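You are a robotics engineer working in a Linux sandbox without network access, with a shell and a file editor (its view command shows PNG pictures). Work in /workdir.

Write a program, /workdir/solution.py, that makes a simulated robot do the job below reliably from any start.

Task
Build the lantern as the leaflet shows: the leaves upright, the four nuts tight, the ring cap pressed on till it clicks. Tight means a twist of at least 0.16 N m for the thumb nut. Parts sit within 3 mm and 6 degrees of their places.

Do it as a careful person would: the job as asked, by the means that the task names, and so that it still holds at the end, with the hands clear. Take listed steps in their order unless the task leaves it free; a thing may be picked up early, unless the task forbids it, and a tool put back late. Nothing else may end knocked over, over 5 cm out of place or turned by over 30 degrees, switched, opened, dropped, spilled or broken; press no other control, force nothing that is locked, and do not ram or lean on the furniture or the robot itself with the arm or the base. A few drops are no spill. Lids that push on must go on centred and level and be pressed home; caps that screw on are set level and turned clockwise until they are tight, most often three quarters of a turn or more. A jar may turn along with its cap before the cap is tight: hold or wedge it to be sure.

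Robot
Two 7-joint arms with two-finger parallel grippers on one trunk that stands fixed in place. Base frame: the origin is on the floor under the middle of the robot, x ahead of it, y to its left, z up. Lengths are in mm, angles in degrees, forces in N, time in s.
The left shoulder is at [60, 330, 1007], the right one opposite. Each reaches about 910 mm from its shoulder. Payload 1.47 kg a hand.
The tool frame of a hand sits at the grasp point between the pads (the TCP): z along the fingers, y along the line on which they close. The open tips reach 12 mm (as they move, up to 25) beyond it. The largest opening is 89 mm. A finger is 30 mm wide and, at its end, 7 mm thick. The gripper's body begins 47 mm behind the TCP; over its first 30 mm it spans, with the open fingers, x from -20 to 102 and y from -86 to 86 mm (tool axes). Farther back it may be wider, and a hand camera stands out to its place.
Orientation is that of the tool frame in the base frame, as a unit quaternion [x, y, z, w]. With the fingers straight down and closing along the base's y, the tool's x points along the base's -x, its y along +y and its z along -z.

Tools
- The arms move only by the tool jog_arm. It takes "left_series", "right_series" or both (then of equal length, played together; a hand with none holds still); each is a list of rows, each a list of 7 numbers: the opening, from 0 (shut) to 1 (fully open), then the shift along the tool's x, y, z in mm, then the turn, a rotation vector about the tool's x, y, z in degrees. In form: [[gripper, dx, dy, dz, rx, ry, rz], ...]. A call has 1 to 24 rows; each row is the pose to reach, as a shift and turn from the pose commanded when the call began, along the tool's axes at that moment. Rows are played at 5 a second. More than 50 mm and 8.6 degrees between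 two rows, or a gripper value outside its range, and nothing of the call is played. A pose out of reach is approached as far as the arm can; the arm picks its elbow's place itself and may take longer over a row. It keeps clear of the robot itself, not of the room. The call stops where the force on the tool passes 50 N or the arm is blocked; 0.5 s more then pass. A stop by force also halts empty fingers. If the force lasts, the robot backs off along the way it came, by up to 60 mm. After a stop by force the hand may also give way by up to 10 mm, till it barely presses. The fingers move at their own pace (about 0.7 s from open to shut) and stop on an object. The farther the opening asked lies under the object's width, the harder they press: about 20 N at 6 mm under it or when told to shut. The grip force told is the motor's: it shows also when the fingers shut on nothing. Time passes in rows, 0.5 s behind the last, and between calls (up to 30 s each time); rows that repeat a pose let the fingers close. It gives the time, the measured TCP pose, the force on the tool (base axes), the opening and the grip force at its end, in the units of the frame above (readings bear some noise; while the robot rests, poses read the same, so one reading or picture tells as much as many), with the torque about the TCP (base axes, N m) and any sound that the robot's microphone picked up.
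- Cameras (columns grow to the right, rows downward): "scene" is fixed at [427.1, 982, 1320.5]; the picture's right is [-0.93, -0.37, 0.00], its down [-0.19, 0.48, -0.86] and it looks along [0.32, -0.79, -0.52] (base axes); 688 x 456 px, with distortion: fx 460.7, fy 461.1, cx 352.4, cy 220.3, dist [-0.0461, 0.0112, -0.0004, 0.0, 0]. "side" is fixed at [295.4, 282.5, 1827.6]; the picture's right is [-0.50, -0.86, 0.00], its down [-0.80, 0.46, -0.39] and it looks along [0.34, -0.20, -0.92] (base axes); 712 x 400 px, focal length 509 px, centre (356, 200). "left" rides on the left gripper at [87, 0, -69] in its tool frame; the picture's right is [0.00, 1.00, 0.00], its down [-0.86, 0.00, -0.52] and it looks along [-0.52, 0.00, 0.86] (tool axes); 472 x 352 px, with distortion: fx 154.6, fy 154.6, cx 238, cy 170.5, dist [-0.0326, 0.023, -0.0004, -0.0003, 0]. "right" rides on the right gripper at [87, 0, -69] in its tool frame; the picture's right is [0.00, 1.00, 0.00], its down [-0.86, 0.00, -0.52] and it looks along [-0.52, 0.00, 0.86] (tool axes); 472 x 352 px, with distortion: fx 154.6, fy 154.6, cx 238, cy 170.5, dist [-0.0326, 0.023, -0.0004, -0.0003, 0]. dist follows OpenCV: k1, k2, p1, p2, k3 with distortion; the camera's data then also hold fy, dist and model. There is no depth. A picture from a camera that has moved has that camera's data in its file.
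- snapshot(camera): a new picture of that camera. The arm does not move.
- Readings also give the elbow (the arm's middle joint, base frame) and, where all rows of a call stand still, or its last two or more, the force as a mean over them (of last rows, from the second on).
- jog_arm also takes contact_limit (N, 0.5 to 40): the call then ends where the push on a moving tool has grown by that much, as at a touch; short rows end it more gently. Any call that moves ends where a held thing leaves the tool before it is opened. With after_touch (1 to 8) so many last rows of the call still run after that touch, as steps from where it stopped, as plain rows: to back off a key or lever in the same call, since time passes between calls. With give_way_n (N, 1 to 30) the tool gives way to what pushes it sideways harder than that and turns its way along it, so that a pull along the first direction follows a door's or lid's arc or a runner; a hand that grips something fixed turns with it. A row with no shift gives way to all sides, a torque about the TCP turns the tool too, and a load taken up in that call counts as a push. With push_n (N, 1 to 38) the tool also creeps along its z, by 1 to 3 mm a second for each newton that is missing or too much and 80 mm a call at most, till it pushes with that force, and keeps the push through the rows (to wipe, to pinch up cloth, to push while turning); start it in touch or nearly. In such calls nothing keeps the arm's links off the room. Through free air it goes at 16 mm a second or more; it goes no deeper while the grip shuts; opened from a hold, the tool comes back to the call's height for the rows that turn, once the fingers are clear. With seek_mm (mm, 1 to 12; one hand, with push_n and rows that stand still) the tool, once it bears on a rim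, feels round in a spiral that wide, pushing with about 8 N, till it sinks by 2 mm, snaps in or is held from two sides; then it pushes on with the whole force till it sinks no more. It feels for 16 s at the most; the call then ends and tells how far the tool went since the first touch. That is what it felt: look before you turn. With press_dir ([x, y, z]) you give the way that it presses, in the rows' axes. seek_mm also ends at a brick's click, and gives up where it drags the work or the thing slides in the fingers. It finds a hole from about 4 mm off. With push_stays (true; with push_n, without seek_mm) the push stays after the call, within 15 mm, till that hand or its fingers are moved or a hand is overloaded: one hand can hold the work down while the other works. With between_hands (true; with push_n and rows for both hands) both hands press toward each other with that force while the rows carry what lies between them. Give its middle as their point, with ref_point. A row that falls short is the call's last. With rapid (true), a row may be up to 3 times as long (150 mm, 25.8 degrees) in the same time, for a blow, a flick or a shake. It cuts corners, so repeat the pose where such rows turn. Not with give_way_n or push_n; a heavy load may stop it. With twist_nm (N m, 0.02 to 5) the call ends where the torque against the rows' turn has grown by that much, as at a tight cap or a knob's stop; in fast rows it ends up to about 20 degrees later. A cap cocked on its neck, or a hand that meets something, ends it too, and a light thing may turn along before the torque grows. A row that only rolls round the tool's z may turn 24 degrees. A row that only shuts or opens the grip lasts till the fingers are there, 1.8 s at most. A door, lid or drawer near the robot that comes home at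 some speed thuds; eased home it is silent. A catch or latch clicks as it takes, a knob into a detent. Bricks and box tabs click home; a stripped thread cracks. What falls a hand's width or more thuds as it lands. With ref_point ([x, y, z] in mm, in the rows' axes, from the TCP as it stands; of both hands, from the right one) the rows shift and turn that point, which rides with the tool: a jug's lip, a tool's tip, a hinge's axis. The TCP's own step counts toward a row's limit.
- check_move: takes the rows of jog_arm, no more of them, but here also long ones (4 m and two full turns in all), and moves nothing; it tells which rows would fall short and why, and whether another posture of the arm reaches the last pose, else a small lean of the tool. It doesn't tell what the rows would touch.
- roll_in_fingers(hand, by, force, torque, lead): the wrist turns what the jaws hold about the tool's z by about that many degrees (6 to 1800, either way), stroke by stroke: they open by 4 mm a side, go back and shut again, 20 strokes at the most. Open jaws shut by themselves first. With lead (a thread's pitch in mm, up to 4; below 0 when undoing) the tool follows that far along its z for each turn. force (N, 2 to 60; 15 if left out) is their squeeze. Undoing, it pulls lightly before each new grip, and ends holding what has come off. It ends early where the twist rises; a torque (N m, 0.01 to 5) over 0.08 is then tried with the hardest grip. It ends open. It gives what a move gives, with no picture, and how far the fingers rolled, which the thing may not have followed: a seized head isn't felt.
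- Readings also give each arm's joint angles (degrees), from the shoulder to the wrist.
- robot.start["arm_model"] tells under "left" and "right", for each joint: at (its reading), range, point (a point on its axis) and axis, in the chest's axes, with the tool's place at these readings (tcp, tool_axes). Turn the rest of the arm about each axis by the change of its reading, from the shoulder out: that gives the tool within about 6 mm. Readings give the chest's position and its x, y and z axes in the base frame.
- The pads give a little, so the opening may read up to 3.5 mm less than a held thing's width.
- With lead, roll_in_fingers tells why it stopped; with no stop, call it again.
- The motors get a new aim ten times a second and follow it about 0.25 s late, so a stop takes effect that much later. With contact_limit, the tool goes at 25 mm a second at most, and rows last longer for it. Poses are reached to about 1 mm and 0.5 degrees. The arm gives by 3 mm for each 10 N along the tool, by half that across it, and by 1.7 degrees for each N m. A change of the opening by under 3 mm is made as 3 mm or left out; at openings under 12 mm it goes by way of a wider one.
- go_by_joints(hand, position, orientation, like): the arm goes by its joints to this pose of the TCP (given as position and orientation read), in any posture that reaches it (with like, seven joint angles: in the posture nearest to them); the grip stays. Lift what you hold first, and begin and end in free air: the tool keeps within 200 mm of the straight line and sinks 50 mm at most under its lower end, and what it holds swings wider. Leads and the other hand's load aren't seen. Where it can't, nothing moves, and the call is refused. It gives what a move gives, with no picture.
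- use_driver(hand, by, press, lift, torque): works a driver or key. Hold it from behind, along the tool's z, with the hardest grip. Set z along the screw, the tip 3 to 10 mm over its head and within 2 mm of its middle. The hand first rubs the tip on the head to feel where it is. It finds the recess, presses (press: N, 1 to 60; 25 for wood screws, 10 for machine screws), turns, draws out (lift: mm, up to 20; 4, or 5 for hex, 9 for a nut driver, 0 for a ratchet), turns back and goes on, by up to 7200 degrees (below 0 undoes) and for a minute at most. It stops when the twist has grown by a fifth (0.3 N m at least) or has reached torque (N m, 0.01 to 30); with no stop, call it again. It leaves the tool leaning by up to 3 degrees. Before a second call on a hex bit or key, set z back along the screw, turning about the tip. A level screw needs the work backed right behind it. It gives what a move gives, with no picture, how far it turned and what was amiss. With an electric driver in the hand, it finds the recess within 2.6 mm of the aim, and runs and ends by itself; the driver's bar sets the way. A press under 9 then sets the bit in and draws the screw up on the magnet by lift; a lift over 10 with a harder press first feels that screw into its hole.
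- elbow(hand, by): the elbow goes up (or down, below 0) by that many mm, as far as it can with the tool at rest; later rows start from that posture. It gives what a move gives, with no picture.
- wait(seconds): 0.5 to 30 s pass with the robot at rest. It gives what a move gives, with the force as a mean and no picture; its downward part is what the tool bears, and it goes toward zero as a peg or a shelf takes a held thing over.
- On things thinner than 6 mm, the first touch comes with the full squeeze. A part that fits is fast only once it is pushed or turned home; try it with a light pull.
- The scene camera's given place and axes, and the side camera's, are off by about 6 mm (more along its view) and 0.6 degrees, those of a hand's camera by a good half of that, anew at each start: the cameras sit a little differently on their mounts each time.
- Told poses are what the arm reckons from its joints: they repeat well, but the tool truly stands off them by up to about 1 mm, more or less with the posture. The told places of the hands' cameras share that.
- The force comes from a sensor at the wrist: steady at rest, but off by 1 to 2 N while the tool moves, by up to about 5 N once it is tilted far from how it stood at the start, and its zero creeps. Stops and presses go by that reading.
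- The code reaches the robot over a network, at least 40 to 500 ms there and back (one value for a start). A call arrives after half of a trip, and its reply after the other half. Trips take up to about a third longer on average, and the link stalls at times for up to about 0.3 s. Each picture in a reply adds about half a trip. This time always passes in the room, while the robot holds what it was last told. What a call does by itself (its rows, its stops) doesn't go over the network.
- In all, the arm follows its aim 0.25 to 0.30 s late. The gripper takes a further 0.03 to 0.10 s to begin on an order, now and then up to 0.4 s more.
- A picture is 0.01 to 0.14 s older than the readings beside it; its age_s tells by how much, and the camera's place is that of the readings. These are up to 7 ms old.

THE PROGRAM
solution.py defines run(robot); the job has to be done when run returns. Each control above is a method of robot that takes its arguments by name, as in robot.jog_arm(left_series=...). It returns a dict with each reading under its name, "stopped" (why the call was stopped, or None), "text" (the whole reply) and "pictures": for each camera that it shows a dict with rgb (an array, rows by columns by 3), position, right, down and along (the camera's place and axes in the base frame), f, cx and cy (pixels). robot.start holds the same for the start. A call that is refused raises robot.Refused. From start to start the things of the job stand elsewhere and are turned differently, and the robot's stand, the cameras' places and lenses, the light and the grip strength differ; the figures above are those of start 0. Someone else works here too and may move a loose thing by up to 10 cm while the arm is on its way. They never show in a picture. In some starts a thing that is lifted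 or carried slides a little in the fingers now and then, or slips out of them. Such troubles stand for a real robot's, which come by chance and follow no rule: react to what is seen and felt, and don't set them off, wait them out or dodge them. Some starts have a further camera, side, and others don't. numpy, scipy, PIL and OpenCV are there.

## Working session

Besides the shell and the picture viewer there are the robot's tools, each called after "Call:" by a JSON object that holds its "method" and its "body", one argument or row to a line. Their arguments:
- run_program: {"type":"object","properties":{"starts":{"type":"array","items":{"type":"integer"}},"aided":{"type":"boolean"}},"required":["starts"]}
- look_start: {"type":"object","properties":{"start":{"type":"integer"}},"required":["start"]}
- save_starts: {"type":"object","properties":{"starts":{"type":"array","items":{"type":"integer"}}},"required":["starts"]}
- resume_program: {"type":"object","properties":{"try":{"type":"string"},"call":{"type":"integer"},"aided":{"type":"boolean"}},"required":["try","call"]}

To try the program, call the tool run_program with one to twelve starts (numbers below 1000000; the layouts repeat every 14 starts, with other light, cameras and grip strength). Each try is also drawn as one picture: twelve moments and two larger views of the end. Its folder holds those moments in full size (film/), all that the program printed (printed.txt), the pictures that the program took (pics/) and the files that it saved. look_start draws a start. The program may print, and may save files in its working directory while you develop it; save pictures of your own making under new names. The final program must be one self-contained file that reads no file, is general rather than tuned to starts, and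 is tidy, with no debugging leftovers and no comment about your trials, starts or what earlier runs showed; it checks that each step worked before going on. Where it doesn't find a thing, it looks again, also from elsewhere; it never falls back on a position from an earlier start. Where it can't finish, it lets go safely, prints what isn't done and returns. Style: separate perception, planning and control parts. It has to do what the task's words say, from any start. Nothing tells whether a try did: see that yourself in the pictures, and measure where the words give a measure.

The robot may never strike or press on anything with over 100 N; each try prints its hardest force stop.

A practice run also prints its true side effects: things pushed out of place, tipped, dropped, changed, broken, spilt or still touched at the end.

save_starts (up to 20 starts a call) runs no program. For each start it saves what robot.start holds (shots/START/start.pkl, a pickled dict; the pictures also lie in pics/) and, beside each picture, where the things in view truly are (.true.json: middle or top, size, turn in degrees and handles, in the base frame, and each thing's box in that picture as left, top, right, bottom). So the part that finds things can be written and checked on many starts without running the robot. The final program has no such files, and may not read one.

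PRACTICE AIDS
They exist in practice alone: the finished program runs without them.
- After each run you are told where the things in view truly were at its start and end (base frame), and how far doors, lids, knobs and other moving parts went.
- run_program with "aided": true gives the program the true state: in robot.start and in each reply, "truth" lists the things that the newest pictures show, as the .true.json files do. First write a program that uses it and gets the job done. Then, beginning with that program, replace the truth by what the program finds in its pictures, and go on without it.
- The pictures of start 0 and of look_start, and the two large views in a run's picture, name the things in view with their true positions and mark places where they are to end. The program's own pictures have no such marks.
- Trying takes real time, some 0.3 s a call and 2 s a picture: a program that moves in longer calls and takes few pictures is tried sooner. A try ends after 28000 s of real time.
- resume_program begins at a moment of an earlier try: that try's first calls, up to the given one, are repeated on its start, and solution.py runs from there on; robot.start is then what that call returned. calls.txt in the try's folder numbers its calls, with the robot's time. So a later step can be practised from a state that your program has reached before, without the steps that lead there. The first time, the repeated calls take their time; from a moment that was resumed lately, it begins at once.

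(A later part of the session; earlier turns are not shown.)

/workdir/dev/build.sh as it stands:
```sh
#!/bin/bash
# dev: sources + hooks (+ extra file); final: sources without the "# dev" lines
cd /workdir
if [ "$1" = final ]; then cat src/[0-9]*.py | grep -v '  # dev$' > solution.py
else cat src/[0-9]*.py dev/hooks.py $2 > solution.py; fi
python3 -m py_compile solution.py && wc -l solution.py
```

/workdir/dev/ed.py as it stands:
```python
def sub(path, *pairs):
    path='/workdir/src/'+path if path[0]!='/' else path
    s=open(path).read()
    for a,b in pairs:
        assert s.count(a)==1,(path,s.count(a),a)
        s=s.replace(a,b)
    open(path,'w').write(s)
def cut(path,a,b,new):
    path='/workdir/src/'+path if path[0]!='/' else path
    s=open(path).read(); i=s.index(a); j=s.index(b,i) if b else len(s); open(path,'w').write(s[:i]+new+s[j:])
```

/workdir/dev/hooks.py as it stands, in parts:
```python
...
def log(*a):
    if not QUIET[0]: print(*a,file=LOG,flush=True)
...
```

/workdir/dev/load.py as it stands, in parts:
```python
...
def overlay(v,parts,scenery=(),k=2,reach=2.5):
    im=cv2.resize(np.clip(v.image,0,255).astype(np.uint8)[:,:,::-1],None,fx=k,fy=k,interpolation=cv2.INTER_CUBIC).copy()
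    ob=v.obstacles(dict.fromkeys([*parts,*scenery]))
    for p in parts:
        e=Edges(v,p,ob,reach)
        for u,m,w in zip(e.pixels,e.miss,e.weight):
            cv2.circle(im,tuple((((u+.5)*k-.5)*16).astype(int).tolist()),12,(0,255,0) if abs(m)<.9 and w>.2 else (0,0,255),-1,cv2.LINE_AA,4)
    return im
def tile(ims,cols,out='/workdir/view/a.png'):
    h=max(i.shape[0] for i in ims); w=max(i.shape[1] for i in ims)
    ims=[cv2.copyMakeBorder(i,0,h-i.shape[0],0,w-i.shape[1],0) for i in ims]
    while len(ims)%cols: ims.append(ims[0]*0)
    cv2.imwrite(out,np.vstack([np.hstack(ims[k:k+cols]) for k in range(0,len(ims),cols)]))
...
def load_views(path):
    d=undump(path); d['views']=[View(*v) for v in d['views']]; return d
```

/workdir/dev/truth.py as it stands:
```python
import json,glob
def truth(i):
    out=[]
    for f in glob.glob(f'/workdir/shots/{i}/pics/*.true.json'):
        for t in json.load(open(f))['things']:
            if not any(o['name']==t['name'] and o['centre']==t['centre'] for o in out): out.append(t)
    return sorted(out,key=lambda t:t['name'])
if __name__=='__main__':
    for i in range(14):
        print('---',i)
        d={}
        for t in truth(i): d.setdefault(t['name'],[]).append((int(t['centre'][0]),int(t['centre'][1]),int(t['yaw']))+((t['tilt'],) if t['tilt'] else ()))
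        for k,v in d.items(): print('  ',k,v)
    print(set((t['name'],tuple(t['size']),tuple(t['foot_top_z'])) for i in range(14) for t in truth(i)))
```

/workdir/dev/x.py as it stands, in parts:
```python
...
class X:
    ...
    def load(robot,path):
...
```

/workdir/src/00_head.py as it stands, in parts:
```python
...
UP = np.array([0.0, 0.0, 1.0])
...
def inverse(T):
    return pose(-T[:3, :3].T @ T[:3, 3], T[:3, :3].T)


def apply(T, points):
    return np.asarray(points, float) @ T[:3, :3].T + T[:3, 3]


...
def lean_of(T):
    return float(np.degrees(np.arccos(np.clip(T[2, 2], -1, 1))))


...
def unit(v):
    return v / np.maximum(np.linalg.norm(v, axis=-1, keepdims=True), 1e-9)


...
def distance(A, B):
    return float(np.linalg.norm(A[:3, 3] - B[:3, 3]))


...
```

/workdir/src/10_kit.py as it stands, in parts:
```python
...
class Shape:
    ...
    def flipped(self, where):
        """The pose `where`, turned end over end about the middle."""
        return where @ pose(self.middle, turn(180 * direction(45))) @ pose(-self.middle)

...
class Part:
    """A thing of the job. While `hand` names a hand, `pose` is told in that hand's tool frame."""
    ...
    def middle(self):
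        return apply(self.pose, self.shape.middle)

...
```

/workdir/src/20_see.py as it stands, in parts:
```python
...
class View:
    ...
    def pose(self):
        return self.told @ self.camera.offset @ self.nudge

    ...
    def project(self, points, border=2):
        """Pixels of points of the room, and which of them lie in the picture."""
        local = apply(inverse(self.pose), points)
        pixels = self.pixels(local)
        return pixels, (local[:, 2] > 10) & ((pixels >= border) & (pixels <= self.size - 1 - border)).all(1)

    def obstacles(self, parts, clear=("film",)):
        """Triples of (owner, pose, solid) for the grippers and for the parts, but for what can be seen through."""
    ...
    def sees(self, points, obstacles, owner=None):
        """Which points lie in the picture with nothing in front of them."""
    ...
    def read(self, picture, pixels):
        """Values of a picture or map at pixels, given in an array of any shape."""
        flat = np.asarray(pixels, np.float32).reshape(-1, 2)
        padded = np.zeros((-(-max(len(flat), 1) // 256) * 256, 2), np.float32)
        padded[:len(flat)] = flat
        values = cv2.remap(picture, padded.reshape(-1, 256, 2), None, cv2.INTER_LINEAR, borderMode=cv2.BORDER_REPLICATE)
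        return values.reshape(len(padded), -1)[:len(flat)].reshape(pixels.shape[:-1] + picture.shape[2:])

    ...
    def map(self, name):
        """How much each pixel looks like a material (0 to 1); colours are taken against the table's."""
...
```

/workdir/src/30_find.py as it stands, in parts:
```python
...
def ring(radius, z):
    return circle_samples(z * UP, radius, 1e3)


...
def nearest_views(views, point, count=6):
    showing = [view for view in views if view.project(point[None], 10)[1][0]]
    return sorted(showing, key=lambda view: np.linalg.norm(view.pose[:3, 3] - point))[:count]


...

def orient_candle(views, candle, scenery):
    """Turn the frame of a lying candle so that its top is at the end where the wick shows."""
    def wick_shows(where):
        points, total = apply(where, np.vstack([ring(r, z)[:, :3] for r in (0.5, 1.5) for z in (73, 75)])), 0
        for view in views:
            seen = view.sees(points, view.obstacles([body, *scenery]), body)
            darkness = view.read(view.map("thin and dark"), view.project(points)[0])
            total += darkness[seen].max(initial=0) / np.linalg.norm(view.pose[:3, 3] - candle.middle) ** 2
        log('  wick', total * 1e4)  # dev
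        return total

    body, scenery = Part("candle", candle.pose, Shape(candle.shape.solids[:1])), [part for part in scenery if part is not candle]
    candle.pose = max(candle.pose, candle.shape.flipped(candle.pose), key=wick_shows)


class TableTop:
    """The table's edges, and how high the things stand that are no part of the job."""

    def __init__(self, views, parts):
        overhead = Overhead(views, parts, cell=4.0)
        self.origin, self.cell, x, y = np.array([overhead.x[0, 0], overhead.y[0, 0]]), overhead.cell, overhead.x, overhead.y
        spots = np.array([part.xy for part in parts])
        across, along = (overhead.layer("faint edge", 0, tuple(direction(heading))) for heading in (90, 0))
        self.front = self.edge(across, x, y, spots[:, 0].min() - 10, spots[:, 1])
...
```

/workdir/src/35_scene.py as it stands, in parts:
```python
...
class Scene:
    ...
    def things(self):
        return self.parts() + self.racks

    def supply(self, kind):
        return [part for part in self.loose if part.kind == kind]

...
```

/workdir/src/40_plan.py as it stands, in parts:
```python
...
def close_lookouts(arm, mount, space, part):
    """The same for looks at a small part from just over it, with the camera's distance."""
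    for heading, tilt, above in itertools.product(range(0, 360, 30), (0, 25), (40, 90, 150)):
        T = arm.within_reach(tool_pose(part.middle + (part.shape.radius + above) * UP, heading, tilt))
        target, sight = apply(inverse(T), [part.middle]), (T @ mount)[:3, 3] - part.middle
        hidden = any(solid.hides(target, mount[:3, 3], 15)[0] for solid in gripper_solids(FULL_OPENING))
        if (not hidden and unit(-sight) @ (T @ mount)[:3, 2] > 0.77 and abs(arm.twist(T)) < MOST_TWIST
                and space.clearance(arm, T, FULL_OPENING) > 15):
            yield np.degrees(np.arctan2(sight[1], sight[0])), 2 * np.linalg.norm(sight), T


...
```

```bash
cd /workdir; for r in 022_start81 023_start77; do grep -v -E 'sighting|confirm|  off|stopped' runs/$r/log.txt | sed 's/stopped in row.*//' | cut -c1-170; done
```

```text
RESUMED /workdir/runs/019_start81/log.txt
  wick 0.0012987120113361918
  wick 0.0009467310196469347
  wick 0.001963451176500468
  wick 0.000910969470536881
  wick 0.0002142350322015228
  wick 0.0013871196482463186
  wick 2.59070544259879e-05
  wick 0.0011095254089354934
EXAMINE post [615.55 -26.34 752.21] lean 90
EXAMINE pane [740.58 402.45 820.04] lean 26
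EXAMINE nut [547.59  64.2  749.75] lean 0
EXAMINE nut [643.55 324.51 751.4 ] lean 90
EXAMINE candle [575.96 315.86 775.  ] lean 0
  wick 0.0
  wick 0.0005491542972563422
  wick 0.003130399982217442
  wick 0.00018874259915075607
  wick 0.0003651123580170207
  wick 0.002143370967535489
  wick 0.0011343612585991414
  wick 5.669313436761745e-05
STOCK base [800.37 147.25 740.     0.    -0.    -0.11] {} t 715.2
  v001 base [1.4 0.2] yaw -0.1 | roof [ 0.8 -0.2  0. ] yaw -0.2 | post [0.5 0.1 0.4] yaw -91.7 | post [1.3 0.3 0.4] yaw -89.7 | post [0.8 0.5 0.4] yaw -91.0 | pane [1.6 0
PICK post [631.34 -86.81] left cost 24 head -76 -> -150 tilt 38 to [630.  45. 740.]
  v002 pre_post post est-true [ 1.7 -0.4  0. ] yaw -3.5 tilt 90 foot 740.0
  shut l t 745.9 [606.3   8.  768.5] d [-0.1  0.1 -0.1] F [-0.2  0.5 -0.7] M [-0.11 -0.03 -0.02] w 24.0
  weight post 0.60
  lower h 0.3 push [-0.9  0.6  4.4] offset [0. 0. 0.]
  set down 0.3 l t 770.1 [615.6  36.8 838.7] d [0.07 0.15 2.  ] F [-1.  0.  3.] M [0.18 0.06 0.04] w 24.0
EXAMINE post [633.44  46.76 802.4 ] lean 0
STOCK base [800.31 147.53 740.     0.    -0.    -0.16] {} t 823.4
  v003 base [1.3 0.5] yaw -0.2 | roof [ 0.8 -0.1  0. ] yaw -0.1 | post [0.5 0.1 0.4] yaw -89.5 | post [1.3 0.4 0.4] yaw -91.4 | post [0.9 0.3 0.4] yaw -89.3 | pane [1.6 0
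DRAG nut [643.63 324.42 751.4 ] [-30.78  84.57   0.  ] tilt 30
  on it l t 912.9 [644.5 325.2 792.5] d [0.14 0.36 2.1 ] F [-0.9 -0.1  3.1] M [0.11 0.02 0.  ] w 0.0
  dragged l t 920.4 [613.  409.7 790.2] d [-0.58  0.29 -0.2 ] F [-0.1 -0.3 -1. ] M [ 0.13 -0.05  0.01] w 0.0
EXAMINE nut [641.34 339.82 745.25] lean 180
STOCK base [800.33 147.52 740.    -0.    -0.    -0.18] {} t 1042.4
  v004 base [1.3 0.5] yaw -0.2 | roof [ 1.1 -0.2  0. ] yaw -0.1 | post [0.6 0.2 0.4] yaw -91.0 | post [1.3 0.4 0.4] yaw -90.2 | post [1.  0.3 0.4] yaw -91.0 | pane [1.7 0
DRAG nut [641.48 339.65 745.25] [-30.78  84.57   0.  ] tilt 45
  on it l t 1074.4 [637.9 345.1 783.3] d [-0.3  -0.23  1.9 ] F [-2.6  0.4  3.2] M [-0.07 -0.1   0.04] w 0.0
  dragged l t 1081.9 [607.7 431.  783.4] d [0.28 1.1  2.  ] F [-0.8  0.6  3.7] M [-0.03 -0.11  0.02] w 0.0
EXAMINE nut [612.08 424.88 745.25] lean 180
EXAMINE pane [737.84 413.82 792.43] lean 30
STOCK base [800.3  147.26 740.    -0.    -0.    -0.12] {} t 1323.7
  v005 base [1.3 0.3] yaw -0.1 | roof [ 0.9 -0.3  0. ] yaw -0.2 | post [ 0.4 -0.2  0.4] yaw -90.9 | post [1.2 0.2 0.4] yaw -89.9 | post [0.8 0.1 0.4] yaw -90.3 | pane [1.
PICK nut [611.63 424.45] left cost 24 head 0 -> 90 tilt 128 to [555.   444.6  757.13]
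  v006 pre_nut nut est-true [0.6 0.5 0.5] yaw None tilt 180 foot 740.0
  shut l t 1368.9 [601.6 424.8 769.2] d [ 0.  -0.1  0.1] F [-0.4  0.1 -0.5] M [ 0.05 -0.05 -0.02] w 23.6
  weight nut 0.30
  lower h 0.1 push [-1.6 -1.2  4.7] offset [0. 0. 0.]
  set down 0.1 l t 1394.2 [555.9 456.4 770.2] d [0.9  0.04 2.  ] F [-1.9 -0.8  3.8] M [-0.05 -0.06  0.01] w 23.6
EXAMINE nut [551.83 457.18 749.75] lean 0
STOCK base [800.27 147.53 740.    -0.    -0.    -0.16] {} t 1505.9
  v007 base [1.3 0.5] yaw -0.2 | roof [ 1.  -0.3  0. ] yaw -0.2 | post [0.5 0.2 0.4] yaw -91.1 | post [1.2 0.4 0.4] yaw -90.3 | post [0.9 0.3 0.4] yaw -91.0 | pane [1.6 0
== c01 righted () t 1519.4
RESUMED /workdir/runs/019_start77/log.txt
  wick 0.014268221965860427
  wick 0.001445607039685095
  wick 0.014336255935379457
  wick 0.0015339357481502253
  wick 0.002551251408364472
  wick 0.00037557665486182327
  wick 0.00048687653101504906
  wick 0.0005153571217888848
EXAMINE post [ 736.63 -199.12  763.3 ] lean 100
EXAMINE cap [537.76 398.07 756.35] lean 0
EXAMINE nut [505.36  47.43 749.75] lean 0
EXAMINE candle [755.31 300.15 761.51] lean 92
  wick 0.007633934722416905
  wick 0.13996348313429544
  wick 0.002725094875682714
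  wick 0.08938979662510348
  wick 0.0001368874055615336
  wick 0.0033578570791307225
  wick 0.03212209798447017
  wick 0.0021136603761136522
STOCK base [596.92 -64.36 740.     0.    -0.    76.34] {} t 650.2
  v001 base [ 0.9 -0.4] yaw 0.3 | roof [ 1.3 -0.6  0. ] yaw 0.2 | post [ 0.8 -1.1  0.4] yaw 0.2 | post [ 0.7 -0.9  0.4] yaw 0.9 | post [ 0.7 -0.   0.4] yaw 0.0 | pane [0.
PICK candle [749.12 333.86] left cost 16 head -79 -> -30 tilt 91 to [524.69 182.5  760.15]
  v002 pre_candle candle est-true [ 1.5 -6.9  0.1] yaw None tilt 90 foot 732.0
  shut l t 719.8 [752.  298.5 774.6] d [-0.1  0.   0.2] F [-0.1  0.   0.3] M [-0.01  0.03  0.04] w 41.6
  weight candle 1.20
  lower h 4.3 push [-0.9  0.3  4.3] offset [0. 0. 0.]
  set down 4.3 l t 740.8 [555.5 164.2 778.1] d [ 0.66 -0.89  1.8 ] F [-0.8  0.2  3.8] M [0.08 0.21 0.05] w 41.2
  wick 0.0036138996301629963
  wick 0.021888466833363693
  wick 0.00037069605609010007
  wick 0.0006077190628914379
  wick 0.00124811351665033
  wick 0.007193845459491009
  wick 0.0016644701548745176
  wick 0.00047029076775125683
EXAMINE candle [556.11 163.17 760.83] lean 89
  wick 0.027720869378085183
  wick 0.022165801097427166
  wick 0.001292080185309439
  wick 0.00036039400097020335
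  wick 0.0
  wick 0.0005626186598444203
  wick 0.01776118890696688
  wick 0.00032525856406915606
STOCK base [596.91 -64.21 740.     0.    -0.    76.34] {} t 877.7
  v003 base [ 0.9 -0.2] yaw 0.3 | roof [ 1.3 -0.5  0. ] yaw 0.2 | post [ 0.7 -1.1  0.4] yaw -0.2 | post [ 0.6 -0.9  0.4] yaw 0.8 | post [0.6 0.  0.4] yaw 1.0 | pane [-0.1
PICK candle [586.8  145.87] left cost 16 head -29 -> 60 tilt 40 to [540. 210. 740.]
  v004 pre_candle candle est-true [ 0.2 -0.4 -0.5] yaw None tilt 90 foot 732.0
  shut l t 917.4 [534.2 174.8 768.7] d [ 0.  -0.1  0.3] F [-0.5  0.3  0.4] M [-0.02  0.05  0.04] w 41.2
  weight candle 1.00
  lower h 0.6 push [-1.7  0.6  5.6] offset [0. 0. 0.]
  set down 0.6 l t 942.5 [544.8 217.5 799.5] d [0.64 0.29 1.9 ] F [-1.8  0.6  5.1] M [0.03 0.01 0.06] w 41.2
  wick 0.0008639372487932001
  wick 0.009627713538776537
  wick 0.0001310760083372759
  wick 0.00042053644721045037
  wick 0.00045071396597139277
  wick 0.00011717190232285185
  wick 6.006132039876771e-05
  wick 0.0013333153809822274
EXAMINE candle [540.12 210.51 775.  ] lean 0
  wick 0.020745875789229894
  wick 8.897598302556833e-05
  wick 0.0005328401318098986
  wick 0.0011709676279309496
  wick 0.002019676586126114
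  wick 0.0006697979167506853
  wick 0.0
  wick 3.657484397861474e-05
STOCK base [596.78 -64.15 740.     0.    -0.    76.36] {} t 1059.0
  v005 base [ 0.8 -0.2] yaw 0.4 | roof [ 1.3 -0.5 -0. ] yaw 0.2 | post [ 0.6 -1.2  0.4] yaw 0.2 | post [ 0.5 -1.   0.4] yaw 0.2 | post [ 0.6 -0.3  0.4] yaw -0.0 | pane [0
PICK post [ 730.24 -260.22] right cost 50 head 82 -> -90 tilt 130 to [ 540.  -360.   864.8]
  v006 pre_post post est-true [ 0.6 -0.1  0.2] yaw -11.6 tilt 100 foot 740.0
  shut r t 1115.2 [ 737.9 -205.9  775.9] d [0.  0.1 0.3] F [0.4 1.6 0.3] M [-0.29  0.02  0.05] w 23.9
  weight post 0.20
  lower h 0.6 push [-1.7  0.1  5.2] offset [0. 0. 0.]
  set down 0.6 r t 1144.9 [ 539.9 -372.2  810.6] d [-0.1  -0.36  1.9 ] F [-1.2  1.9  5. ] M [-0.23  0.06  0.06] w 23.9
EXAMINE post [ 538.92 -363.11  802.4 ] lean 0
STOCK base [596.88 -64.4  740.     0.    -0.    76.34] {} t 1252.7
  v007 base [ 0.9 -0.4] yaw 0.3 | roof [ 1.2 -0.6  0. ] yaw 0.2 | post [ 0.7 -1.1  0.4] yaw -0.1 | post [ 0.7 -0.9  0.4] yaw 0.2 | post [ 0.6 -0.1  0.4] yaw -0.0 | pane [
== c01 righted () t 1298.2
```

View /workdir/runs/023_start77/film.png

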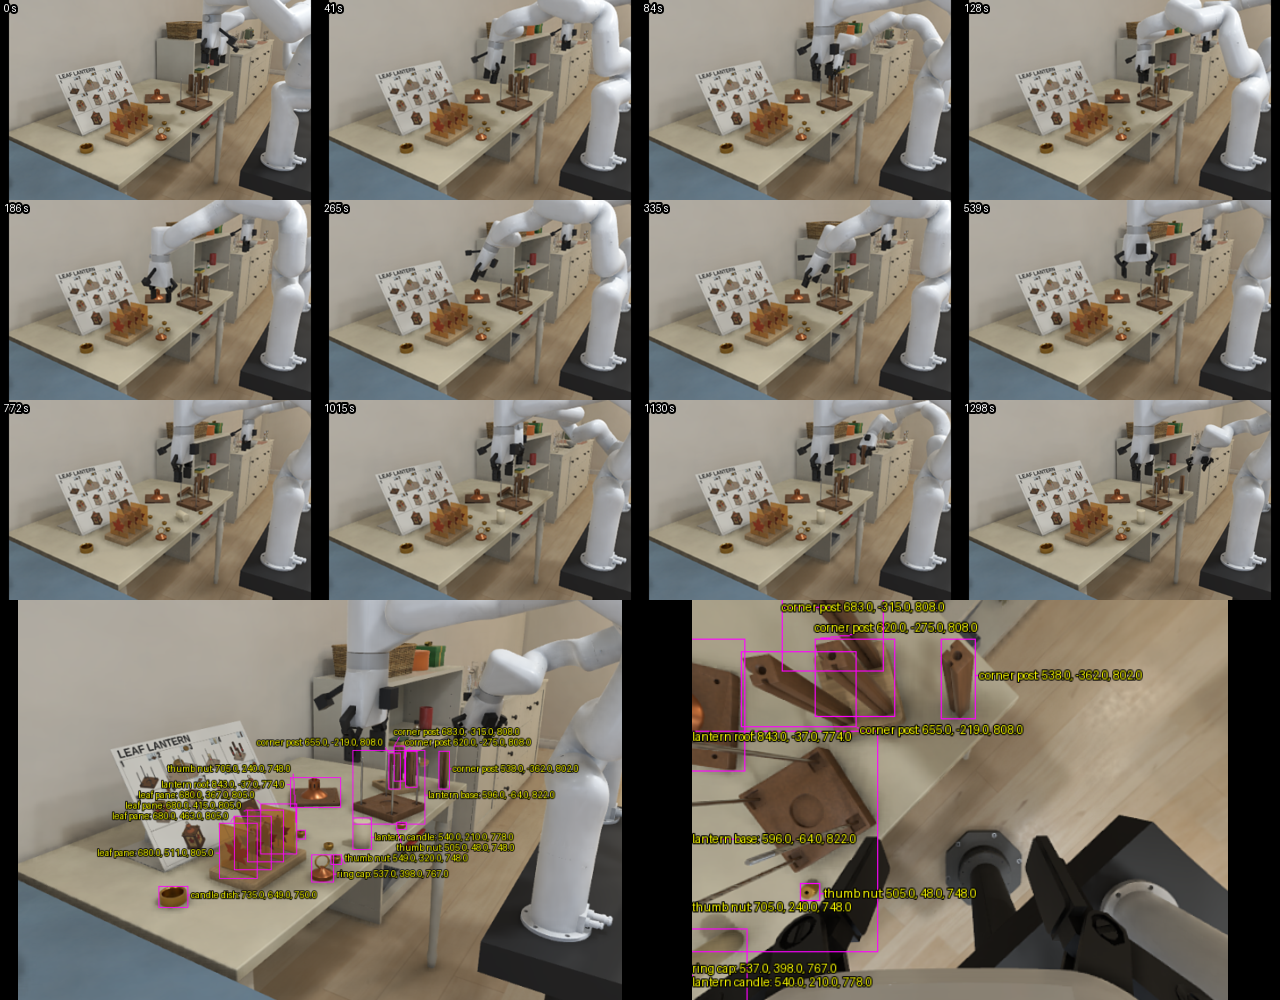

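```bash
cd /workdir && cat > dev/t_wick.py <<'E'
exec(open('/workdir/dev/load.py').read())
ims=[]
for f in sys.argv[1:]:
    run,n=f.split(':'); d=load_views(f'/workdir/runs/{run}/v{int(n):03d}_stock.pkl'); sc=d['scene']; p=sc.supply('candle')[0]
    for v in nearest_views(d['views'],p.middle,6):
        im=overlay(v,[],(),4); 
        for T,col in ((p.pose,(0,255,0)),(p.shape.flipped(p.pose),(0,0,255))):
            u=v.project(apply(T,[(0,0,74)]))[0][0]; cv2.circle(im,tuple(((u+.5)*4).astype(int).tolist()),22,col,1)
        c=(v.project(p.middle[None])[0][0]*4).astype(int); im=cv2.copyMakeBorder(im,200,200,200,200,0)
        ims.append(cv2.resize(im[c[1]:c[1]+400,c[0]:c[0]+400],(280,280),interpolation=cv2.INTER_AREA))
tile(ims,6)
E
python3 dev/t_wick.py 023_start77:1 023_start77:3 023_start77:5
```

```text
(no output)
```

View /workdir/view/a.png

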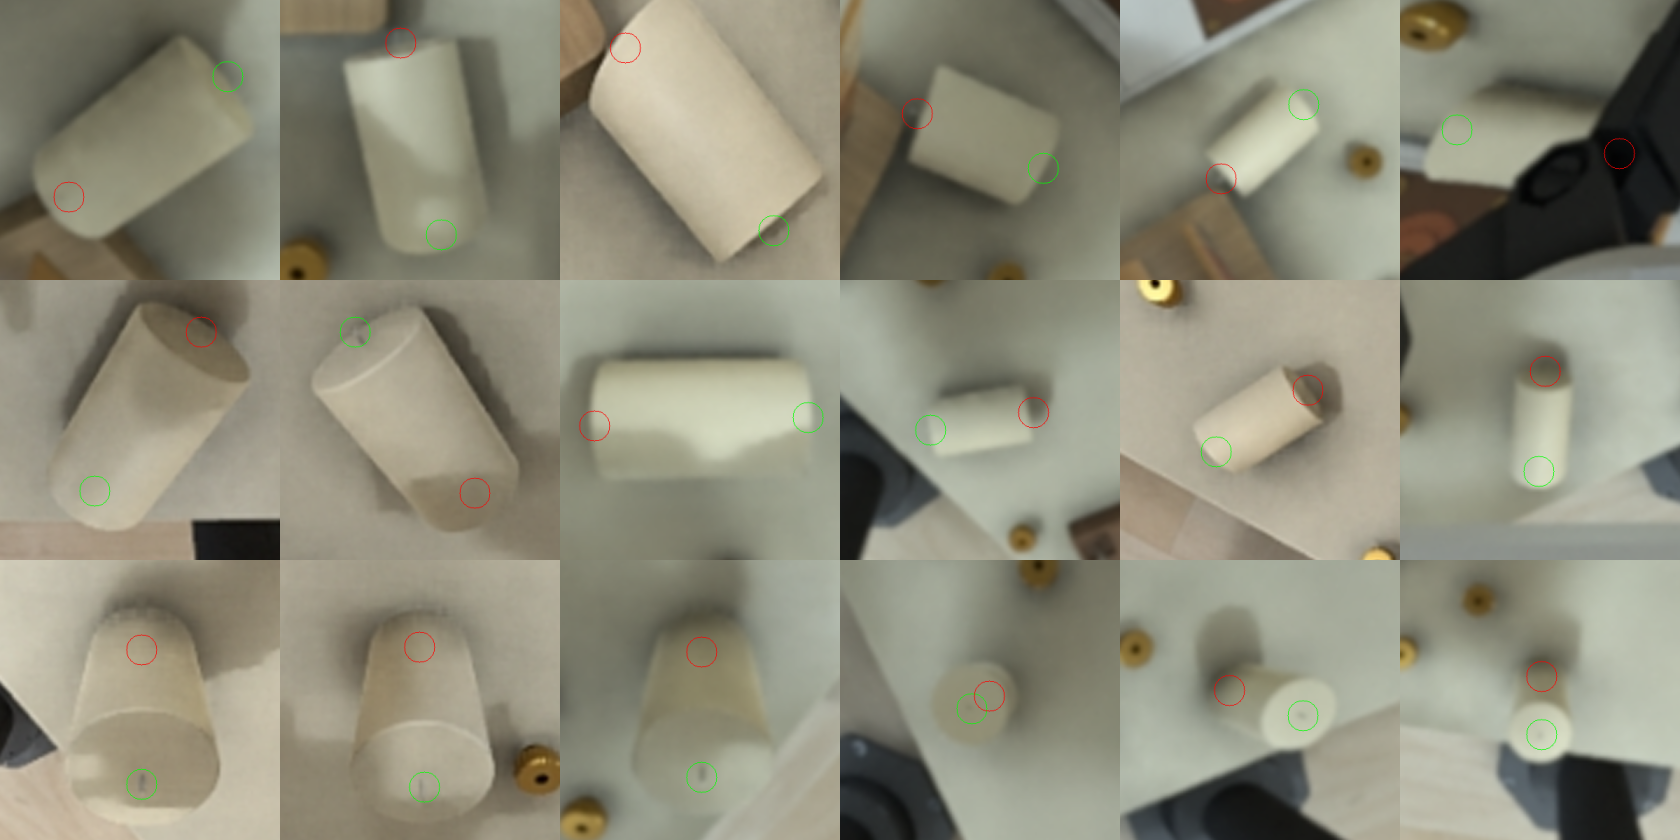

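```bash
cd /workdir && python3 - <<'E'
exec(open('dev/ed.py').read())
cut('30_find.py','def orient_candle(','class TableTop:','''def wick_evidence(views, candle, scenery):
    """Above 0 if the wick shows against the candle's top, below 0 if that is seen bare."""
    wick, total = np.vstack([ring(r, z)[:, :3] for r in (0.4, 1.2) for z in (71, 72.5, 74)]), 0
    for view in views:
        sight = apply(inverse(candle.pose), view.pose[:3, 3]) - 70 * UP
        before_top = (wick[:, 2] - 70) * np.hypot(sight[0], sight[1]) < 12 * sight[2]
        points = apply(candle.pose, wick[before_top])
        darkness = view.read(view.map("thin and dark"), view.project(points)[0])[view.sees(points, view.obstacles(scenery))]
        if len(darkness):
            total += (min(darkness.max(), 0.12) - 0.04) * (100 / np.linalg.norm(sight)) ** 3
            log('    wick d %.0f dark %.3f' % (np.linalg.norm(sight), darkness.max()))  # dev
    log('  wick', total)  # dev
    return total


def orient_candle(views, candle, scenery):
    """Turn the frame of a lying candle so that its top is at the end where the wick shows."""
    ways = Part("candle", candle.pose), Part("candle", candle.shape.flipped(candle.pose))
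    candle.pose = max(ways, key=lambda way: wick_evidence(views, way, scenery)).pose


''')
E
cat > /tmp/tw.py <<'E'
exec(open('/workdir/dev/load.py').read())
for f in sys.argv[1:]:
    run,n=f.split(':'); d=load_views(f'/workdir/runs/{run}/v{int(n):03d}_stock.pkl'); sc=d['scene']; p=sc.supply('candle')[0]
    print(f,lean_of(p.pose)); orient_candle(nearest_views(d['views'],p.middle,8),p,[t for t in sc.things() if t is not p])
E
python3 /tmp/tw.py 023_start77:1 023_start77:3 023_start77:5 022_start81:1; ls runs/021_start14/*stock*
```

```text
023_start77:1 90.77849981985199
    wick d 149 dark 0.000
    wick d 357 dark 0.008
  wick -0.012732800263980631
    wick d 161 dark 0.000
  wick -0.00941134720901934
023_start77:3 91.51282225434443
    wick d 138 dark 0.151
  wick 0.03024714258177297
    wick d 135 dark 0.002
    wick d 333 dark 0.010
    wick d 351 dark 0.018
  wick -0.01686408917590451
023_start77:5 0.0
    wick d 118 dark 0.144
    wick d 130 dark 0.085
    wick d 130 dark 0.114
    wick d 242 dark 0.042
    wick d 303 dark 0.072
    wick d 313 dark 0.033
    wick d 364 dark 0.165
  wick 0.10619338610318738
  wick 0
022_start81:1 0.0
    wick d 92 dark 0.184
    wick d 127 dark 0.179
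    wick d 127 dark 0.023
    wick d 128 dark 0.164
    wick d 178 dark 0.247
    wick d 185 dark 0.234
    wick d 245 dark 0.051
    wick d 259 dark 0.006
  wick 0.19665352597559568
  wick 0
runs/021_start14/v001_stock.pkl
runs/021_start14/v005_stock.pkl
runs/021_start14/v008_stock.pkl
runs/021_start14/v059_stock.pkl
```

```bash
cd /workdir && python3 - <<'E'
exec(open('dev/ed.py').read())
sub('30_find.py',("for r in (0.4, 1.2) for z in (71, 72.5, 74)]","for r in (0.6, 1.8, 3) for z in (71, 72.5, 74)]"))
E
python3 /tmp/tw.py 023_start77:1 023_start77:3 ; cat > /tmp/tw2.py <<'E'
exec(open('/workdir/dev/load.py').read())
d=load_views('/workdir/runs/023_start77/v001_stock.pkl'); sc=d['scene']; p=sc.supply('candle')[0]; ims=[]
for v in nearest_views(d['views'],p.middle,3):
    im=overlay(v,[],(),5)
    for T,col in ((p.pose,(0,255,0)),(p.shape.flipped(p.pose),(0,0,255))):
        for u in v.project(apply(T,ring(21,70)[:,:3]))[0]: cv2.circle(im,tuple(((u+.5)*5).astype(int).tolist()),2,col,-1)
    c=(v.project(p.middle[None])[0][0]*5).astype(int); im=cv2.copyMakeBorder(im,300,300,300,300,0)
    ims.append(im[c[1]:c[1]+600,c[0]+50:c[0]+550])
tile(ims,3)
E
python3 /tmp/tw2.py
```

```text
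023_start77:1 90.77849981985199
    wick d 149 dark 0.001
    wick d 357 dark 0.015
  wick -0.01243177229832546
    wick d 161 dark 0.001
  wick -0.009213926080605212
023_start77:3 91.51282225434443
    wick d 138 dark 0.147
  wick 0.03024714258177297
    wick d 135 dark 0.006
    wick d 333 dark 0.021
    wick d 351 dark 0.038
  wick -0.01434147676189824
```

View /workdir/view/a.png

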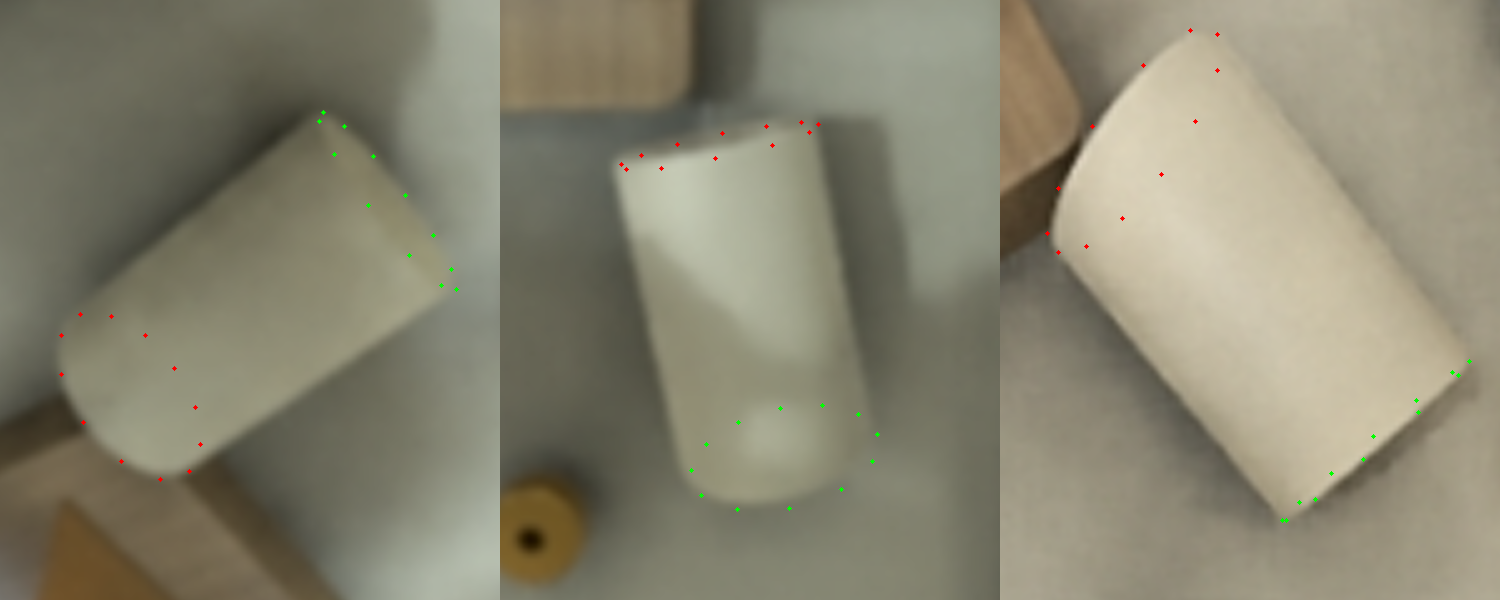

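```bash
cd /workdir && python3 - <<'E'
exec(open('dev/ed.py').read())
sub('30_find.py',("(min(darkness.max(), 0.12) - 0.04) * (100 / np.linalg.norm(sight)) ** 3","(min(darkness.max(), 0.12) - 0.04) * len(darkness) / np.linalg.norm(sight) ** 3"),
("log('  wick', total)","log('  wick', total * 1e4)"),
("            log('    wick d %.0f dark %.3f' % (np.linalg.norm(sight), darkness.max()))  # dev\n",""))
sub('40_plan.py',('''    """The same for looks at a small part from just over it, with the camera's distance."""''','''    """The same for looks at a small part from just over it, with a cost in place of the distance.
    A lying candle is best seen from its ends."""'''),
('''            yield np.degrees(np.arctan2(sight[1], sight[0])), 2 * np.linalg.norm(sight), T''',
'''            off_its_ends = (part.kind == "candle" and part.fallen) * (1 - abs(unit(sight) @ part.pose[:3, 2]))
            yield np.degrees(np.arctan2(sight[1], sight[0])), 2 * np.linalg.norm(sight) + 600 * off_its_ends, T'''))
E
python3 /tmp/tw.py 023_start77:1 023_start77:3; dev/build.sh dev dev/e_right.py
```

```text
023_start77:1 90.77849981985199
  wick -0.004878829486736317
  wick -0.0033170132826262824
023_start77:3 91.51282225434443
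  wick 0.02177794265887654
  wick -0.015298819795564389
2704 solution.py
```

Call:
{"method": "resume_program", "body": {
  "try": "019_start79",
  "call": 145,
  "aided": true
}}

```text
start 79: the program ran to its end; ended at 1566 s after 354 calls; force stops 0; side effects: ln candle on the floor; ln nut3 on the floor; picture: runs/024_start79/film.png
truly, at the start (base frame, mm): lantern base middle [680.0, 128.0, 822.0], turned 170.0 degrees; candle dish middle [570.0, 307.0, 750.0], turned -91.0 degrees; lantern candle middle [673.0, 622.0, 778.0], turned 160.0 degrees; corner post middle [699.0, -246.0, 808.0], turned 114.0 degrees; leaf pane middle [672.0, 543.0, 805.0], turned 0.0 degrees; corner post middle [726.0, -307.0, 808.0], turned 114.0 degrees; leaf pane middle [672.0, 495.0, 805.0], turned 0.0 degrees; corner post middle [766.0, -216.0, 808.0], turned 114.0 degrees; leaf pane middle [671.0, 447.0, 805.0], turned 0.0 degrees; corner post middle [793.0, -276.0, 808.0], turned 114.0 degrees; leaf pane middle [671.0, 399.0, 805.0], turned 0.0 degrees; lantern roof middle [740.0, -66.0, 774.0], turned -85.0 degrees; ring cap middle [559.0, 443.0, 767.0], turned 16.0 degrees; thumb nut middle [655.0, 326.0, 748.0], turned -30.0 degrees; thumb nut middle [549.0, 187.0, 748.0], turned 27.0 degrees; thumb nut middle [761.0, 249.0, 748.0], turned -79.0 degrees
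truly, at the end (base frame, mm): lantern base middle [680.0, 128.0, 822.0], turned 170.0 degrees; candle dish middle [570.0, 307.0, 750.0], turned -91.0 degrees; lantern candle middle [258.0, 23.0, 21.0], turned 2.0 degrees; corner post middle [742.0, -278.0, 775.0], turned 51.0 degrees; leaf pane middle [672.0, 543.0, 805.0], turned 0.0 degrees; corner post middle [726.0, -307.0, 808.0], turned 115.0 degrees; leaf pane middle [672.0, 496.0, 805.0], turned 0.0 degrees; corner post middle [766.0, -216.0, 808.0], turned 114.0 degrees; leaf pane middle [671.0, 447.0, 805.0], turned 0.0 degrees; corner post middle [793.0, -276.0, 808.0], turned 114.0 degrees; leaf pane middle [671.0, 399.0, 805.0], turned 0.0 degrees; lantern roof middle [740.0, -66.0, 774.0], turned -85.0 degrees; ring cap middle [582.0, 431.0, 776.0], turned 61.0 degrees; thumb nut middle [655.0, 326.0, 748.0], turned -30.0 degrees; thumb nut middle [550.0, 186.0, 748.0], turned 27.0 degrees; thumb nut middle [761.0, 249.0, 748.0], turned -79.0 degrees
```

Call:
{"method": "resume_program", "body": {
  "try": "019_start75",
  "call": 151,
  "aided": true
}}

```text
start 75: the program ran to its end; ended at 1082 s after 193 calls; force stops 0; side effects: none; picture: runs/025_start75/film.png
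truly, at the start (base frame, mm): lantern base middle [708.0, 77.0, 822.0], turned 16.0 degrees; candle dish middle [881.0, 159.0, 750.0], turned -74.0 degrees; lantern candle middle [531.0, 595.0, 778.0], turned 158.0 degrees; corner post middle [682.0, -272.0, 808.0], turned 54.0 degrees; leaf pane middle [601.0, 439.0, 805.0], turned -6.0 degrees; corner post middle [643.0, -325.0, 808.0], turned 54.0 degrees; leaf pane middle [596.0, 391.0, 805.0], turned -6.0 degrees; corner post middle [741.0, -316.0, 808.0], turned 54.0 degrees; leaf pane middle [591.0, 344.0, 805.0], turned -6.0 degrees; corner post middle [702.0, -369.0, 808.0], turned 54.0 degrees; leaf pane middle [586.0, 296.0, 805.0], turned -6.0 degrees; lantern roof middle [624.0, -132.0, 774.0], turned -95.0 degrees; ring cap middle [614.0, 544.0, 767.0], turned -163.0 degrees; thumb nut middle [721.0, 362.0, 748.0], turned -53.0 degrees; thumb nut middle [533.0, 112.0, 748.0], turned 93.0 degrees; thumb nut middle [527.0, 9.0, 748.0], turned -23.0 degrees
truly, at the end (base frame, mm): lantern base middle [708.0, 77.0, 822.0], turned 16.0 degrees; candle dish middle [881.0, 159.0, 750.0], turned -74.0 degrees; lantern candle middle [556.0, 540.0, 778.0], turned 159.0 degrees; corner post middle [682.0, -272.0, 808.0], turned 54.0 degrees; leaf pane middle [601.0, 439.0, 805.0], turned -6.0 degrees; corner post middle [643.0, -325.0, 808.0], turned 54.0 degrees; leaf pane middle [596.0, 391.0, 805.0], turned -6.0 degrees; corner post middle [741.0, -316.0, 808.0], turned 53.0 degrees; leaf pane middle [591.0, 344.0, 805.0], turned -6.0 degrees; corner post middle [710.0, -372.0, 815.0], turned 54.0 degrees; leaf pane middle [583.0, 296.0, 813.0], turned -6.0 degrees; lantern roof middle [624.0, -132.0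, 774.0], turned -95.0 degrees; ring cap middle [572.0, 606.0, 758.0], turned 174.0 degrees; thumb nut middle [705.0, 314.0, 748.0], turned -52.0 degrees; thumb nut middle [532.0, 112.0, 748.0], turned 73.0 degrees; thumb nut middle [527.0, 9.0, 748.0], turned -23.0 degrees
```

```bash
cd /workdir; for r in 024_start79 025_start75; do grep -v -E 'confirm|  off|stopped|wick' runs/$r/log.txt | grep -v -E 'sighting.*sup 0\.[012]' | grep -v -E 'sighting (candle|nut|pane)' | sed 's/stopped in row.*//' | cut -c1-150 | uniq | head -60; done
```

```text
RESUMED /workdir/runs/019_start79/log.txt
  sighting post [ 740.43 -278.41  773.02   88.15] score 0.61 sup 0.47
  sighting post [ 742.71 -275.98  770.65   96.52] score 0.58 sup 0.41
  sighting cap [590.82 430.84 767.48  45.56] score 0.65 sup 0.58
EXAMINE post [ 740.58 -278.19  773.02] lean 88
  sighting post [ 742.98 -275.49  772.03   98.29] score 0.60 sup 0.43
  sighting post [ 742.78 -275.65  772.32   97.55] score 0.62 sup 0.40
EXAMINE post [722.24 -16.37 772.35] lean 85
  sighting post [ 743.53 -275.37  771.32   96.6 ] score 0.63 sup 0.44
  sighting post [723.43 -12.94 763.75  75.41] score 0.63 sup 0.33
  sighting post [ 740.67 -272.71  783.84  106.33] score 0.63 sup 0.31
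EXAMINE pane [672.27 497.02 805.5 ] lean 0
EXAMINE cap [590.88 431.09 767.48] lean 46
EXAMINE nut [549.84 187.33 749.75] lean 0
  sighting post [ 740.9  -277.01  772.5    99.73] score 0.64 sup 0.40
  sighting post [ 740.59 -272.83  782.22  104.73] score 0.64 sup 0.32
  sighting post [801.74 -74.27 753.05  90.68] score 0.59 sup 0.36
  sighting cap [591.21 431.03 767.36  43.95] score 0.70 sup 0.59
  sighting cap [591.16 430.64 768.8   44.42] score 0.66 sup 0.54
  sighting post [ 741.17 -276.82  776.28   88.82] score 0.65 sup 0.46
  sighting post [ 740.13 -277.15  772.15  103.93] score 0.64 sup 0.34
STOCK base [680.37 128.08 740.    -0.     0.    80.18] {} t 835.0
  v001 base [0.4 0.1] yaw 0.2 | roof [-0.4  0.2  0. ] yaw -0.5 | post [-0.1  0.4  0.4] yaw -88.8 | post [-0.6  0.8  0.4] yaw -90.5 | post [-0.3  0.6  
PICK candle [700.57 621.07] left cost 40 head -11 -> -30 tilt 109 to [524.69 -12.5  760.15]
  v002 pre_candle candle est-true [-0.6  0.1  0.9] yaw None tilt 90 foot 739.0
  shut l t 887.5 [732.2 618.7 774.3] d [0.1 0.  0.4] F [ 0.1  0.8 -0.7] M [-0.12 -0.01 -0.03] w 41.3
  weight candle 1.10
  lower h 1.7 push [ 0.7 -0.2  3.7] offset [0. 0. 0.]
  set down 1.7 l t 913.3 [551.7 -28.6 774.8] d [ 0.54 -0.82  1.8 ] F [1.  0.3 2.2] M [-0.17 -0.11 -0.02] w 41.3
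EXAMINE candle [554.47 -29.31 760.46] lean 90
STOCK base [680.4  128.07 740.    -0.     0.    80.16] {} t 1053.5
  v003 base [0.4 0.1] yaw 0.2 | roof [-0.4  0.2  0. ] yaw -0.5 | post [-0.2  0.4  0.4] yaw -88.7 | post [-0.6  0.6  0.4] yaw -90.7 | post [-0.3  0.6  
PICK candle [584.94 -46.7 ] left cost 15 head -30 -> -120 tilt 38 to [540.  45. 740.]
  v004 pre_candle candle est-true [293.5 -50.6 739.5] yaw None tilt 90 foot -9.0
TROUBLE the candle isn't where it was
EXAMINE candle [781.02  83.97 762.64] lean 98
EXAMINE candle [522.03 700.09 775.  ] lean 0
EXAMINE candle [584.14 391.68 793.  ] lean 0
EXAMINE candle [755.01  -2.44 775.  ] lean 0
EXAMINE candle [611.15  57.51 785.  ] lean 0
  sighting cap [591.41 428.28 769.17  45.  ] score 0.69 sup 0.35
STOCK base [680.44 128.06 740.    -0.     0.    80.14] {'candle': 1, 'cap': 1} t 1534.5
  v005 base [0.4 0.1] yaw 0.1 | roof [-0.2  0.1  0. ] yaw -0.5 | post [-0.2  0.4  0.4] yaw -88.5 | post [-0.5  0.7  0.4] yaw -90.7 | post [-0.1  0.6  
NO PLAN post
== c01 righted () t 1565.8
RESUMED /workdir/runs/019_start75/log.txt
  sighting post [ 709.91 -372.24  815.3     7.82] score 0.77 sup 0.75
  sighting post [ 709.91 -372.25  815.21    7.85] score 0.72 sup 0.75
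  sighting post [ 727.66 -375.26  802.39    0.34] score 0.70 sup 0.32
  sighting post [ 682.58 -134.04  757.39   86.75] score 0.54 sup 0.33
EXAMINE post [ 710.04 -372.43  815.27] lean 8
  sighting post [ 709.78 -372.31  815.61    7.6 ] score 0.79 sup 0.68
EXAMINE pane [583.32 296.86 813.27] lean 10
EXAMINE cap [576.5  601.78 756.35] lean 0
  sighting cap [576.62 598.43 761.28 105.95] score 0.63 sup 0.53
EXAMINE nut [705.3  314.68 749.75] lean 0
EXAMINE nut [532.19 112.14 749.75] lean 0
STOCK base [708.26  77.36 740.    -0.    -0.    15.78] {} t 791.7
  v001 base [0.3 0.4] yaw -0.2 | roof [-0.   0.2  0. ] yaw -0.1 | post [-0.4 -0.6  0.4] yaw 0.9 | post [0.4 0.  0.4] yaw 0.0 | post [-0.2  0.1  0.4] y
PICK cap [583.98 584.54] left cost 55 head -65 -> -90 tilt 54 to [555.   189.41 749.57]
  v002 pre_cap cap est-true [-0.4  1.9  0.2] yaw -6.5 tilt 106 foot 719.0
TROUBLE the cap isn't where it was
  sighting cap [575.62 597.55 761.45 106.78] score 0.54 sup 0.44
  sighting cap [574.53 601.01 756.35   0.  ] score 0.55 sup 0.34
EXAMINE cap [575.62 597.55 761.45] lean 107
  sighting cap [576.47 592.2  767.78 110.  ] score 0.56 sup 0.32
  sighting cap [576.25 592.45 767.78 110.  ] score 0.59 sup 0.33
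  sighting cap [575.68 596.38 762.29 108.48] score 0.64 sup 0.33
STOCK base [708.32  77.46 740.    -0.    -0.    15.85] {'cap': 1} t 1058.8
  v003 base [0.3 0.5] yaw -0.2 | roof [-0.1  0.4  0. ] yaw -0.1 | post [-0.4 -0.2  0.4] yaw 0.3 | post [0.4 0.2 0.4] yaw -0.3 | post [-0.2  0.   0.4] 
== c01 righted () t 1082.0
```

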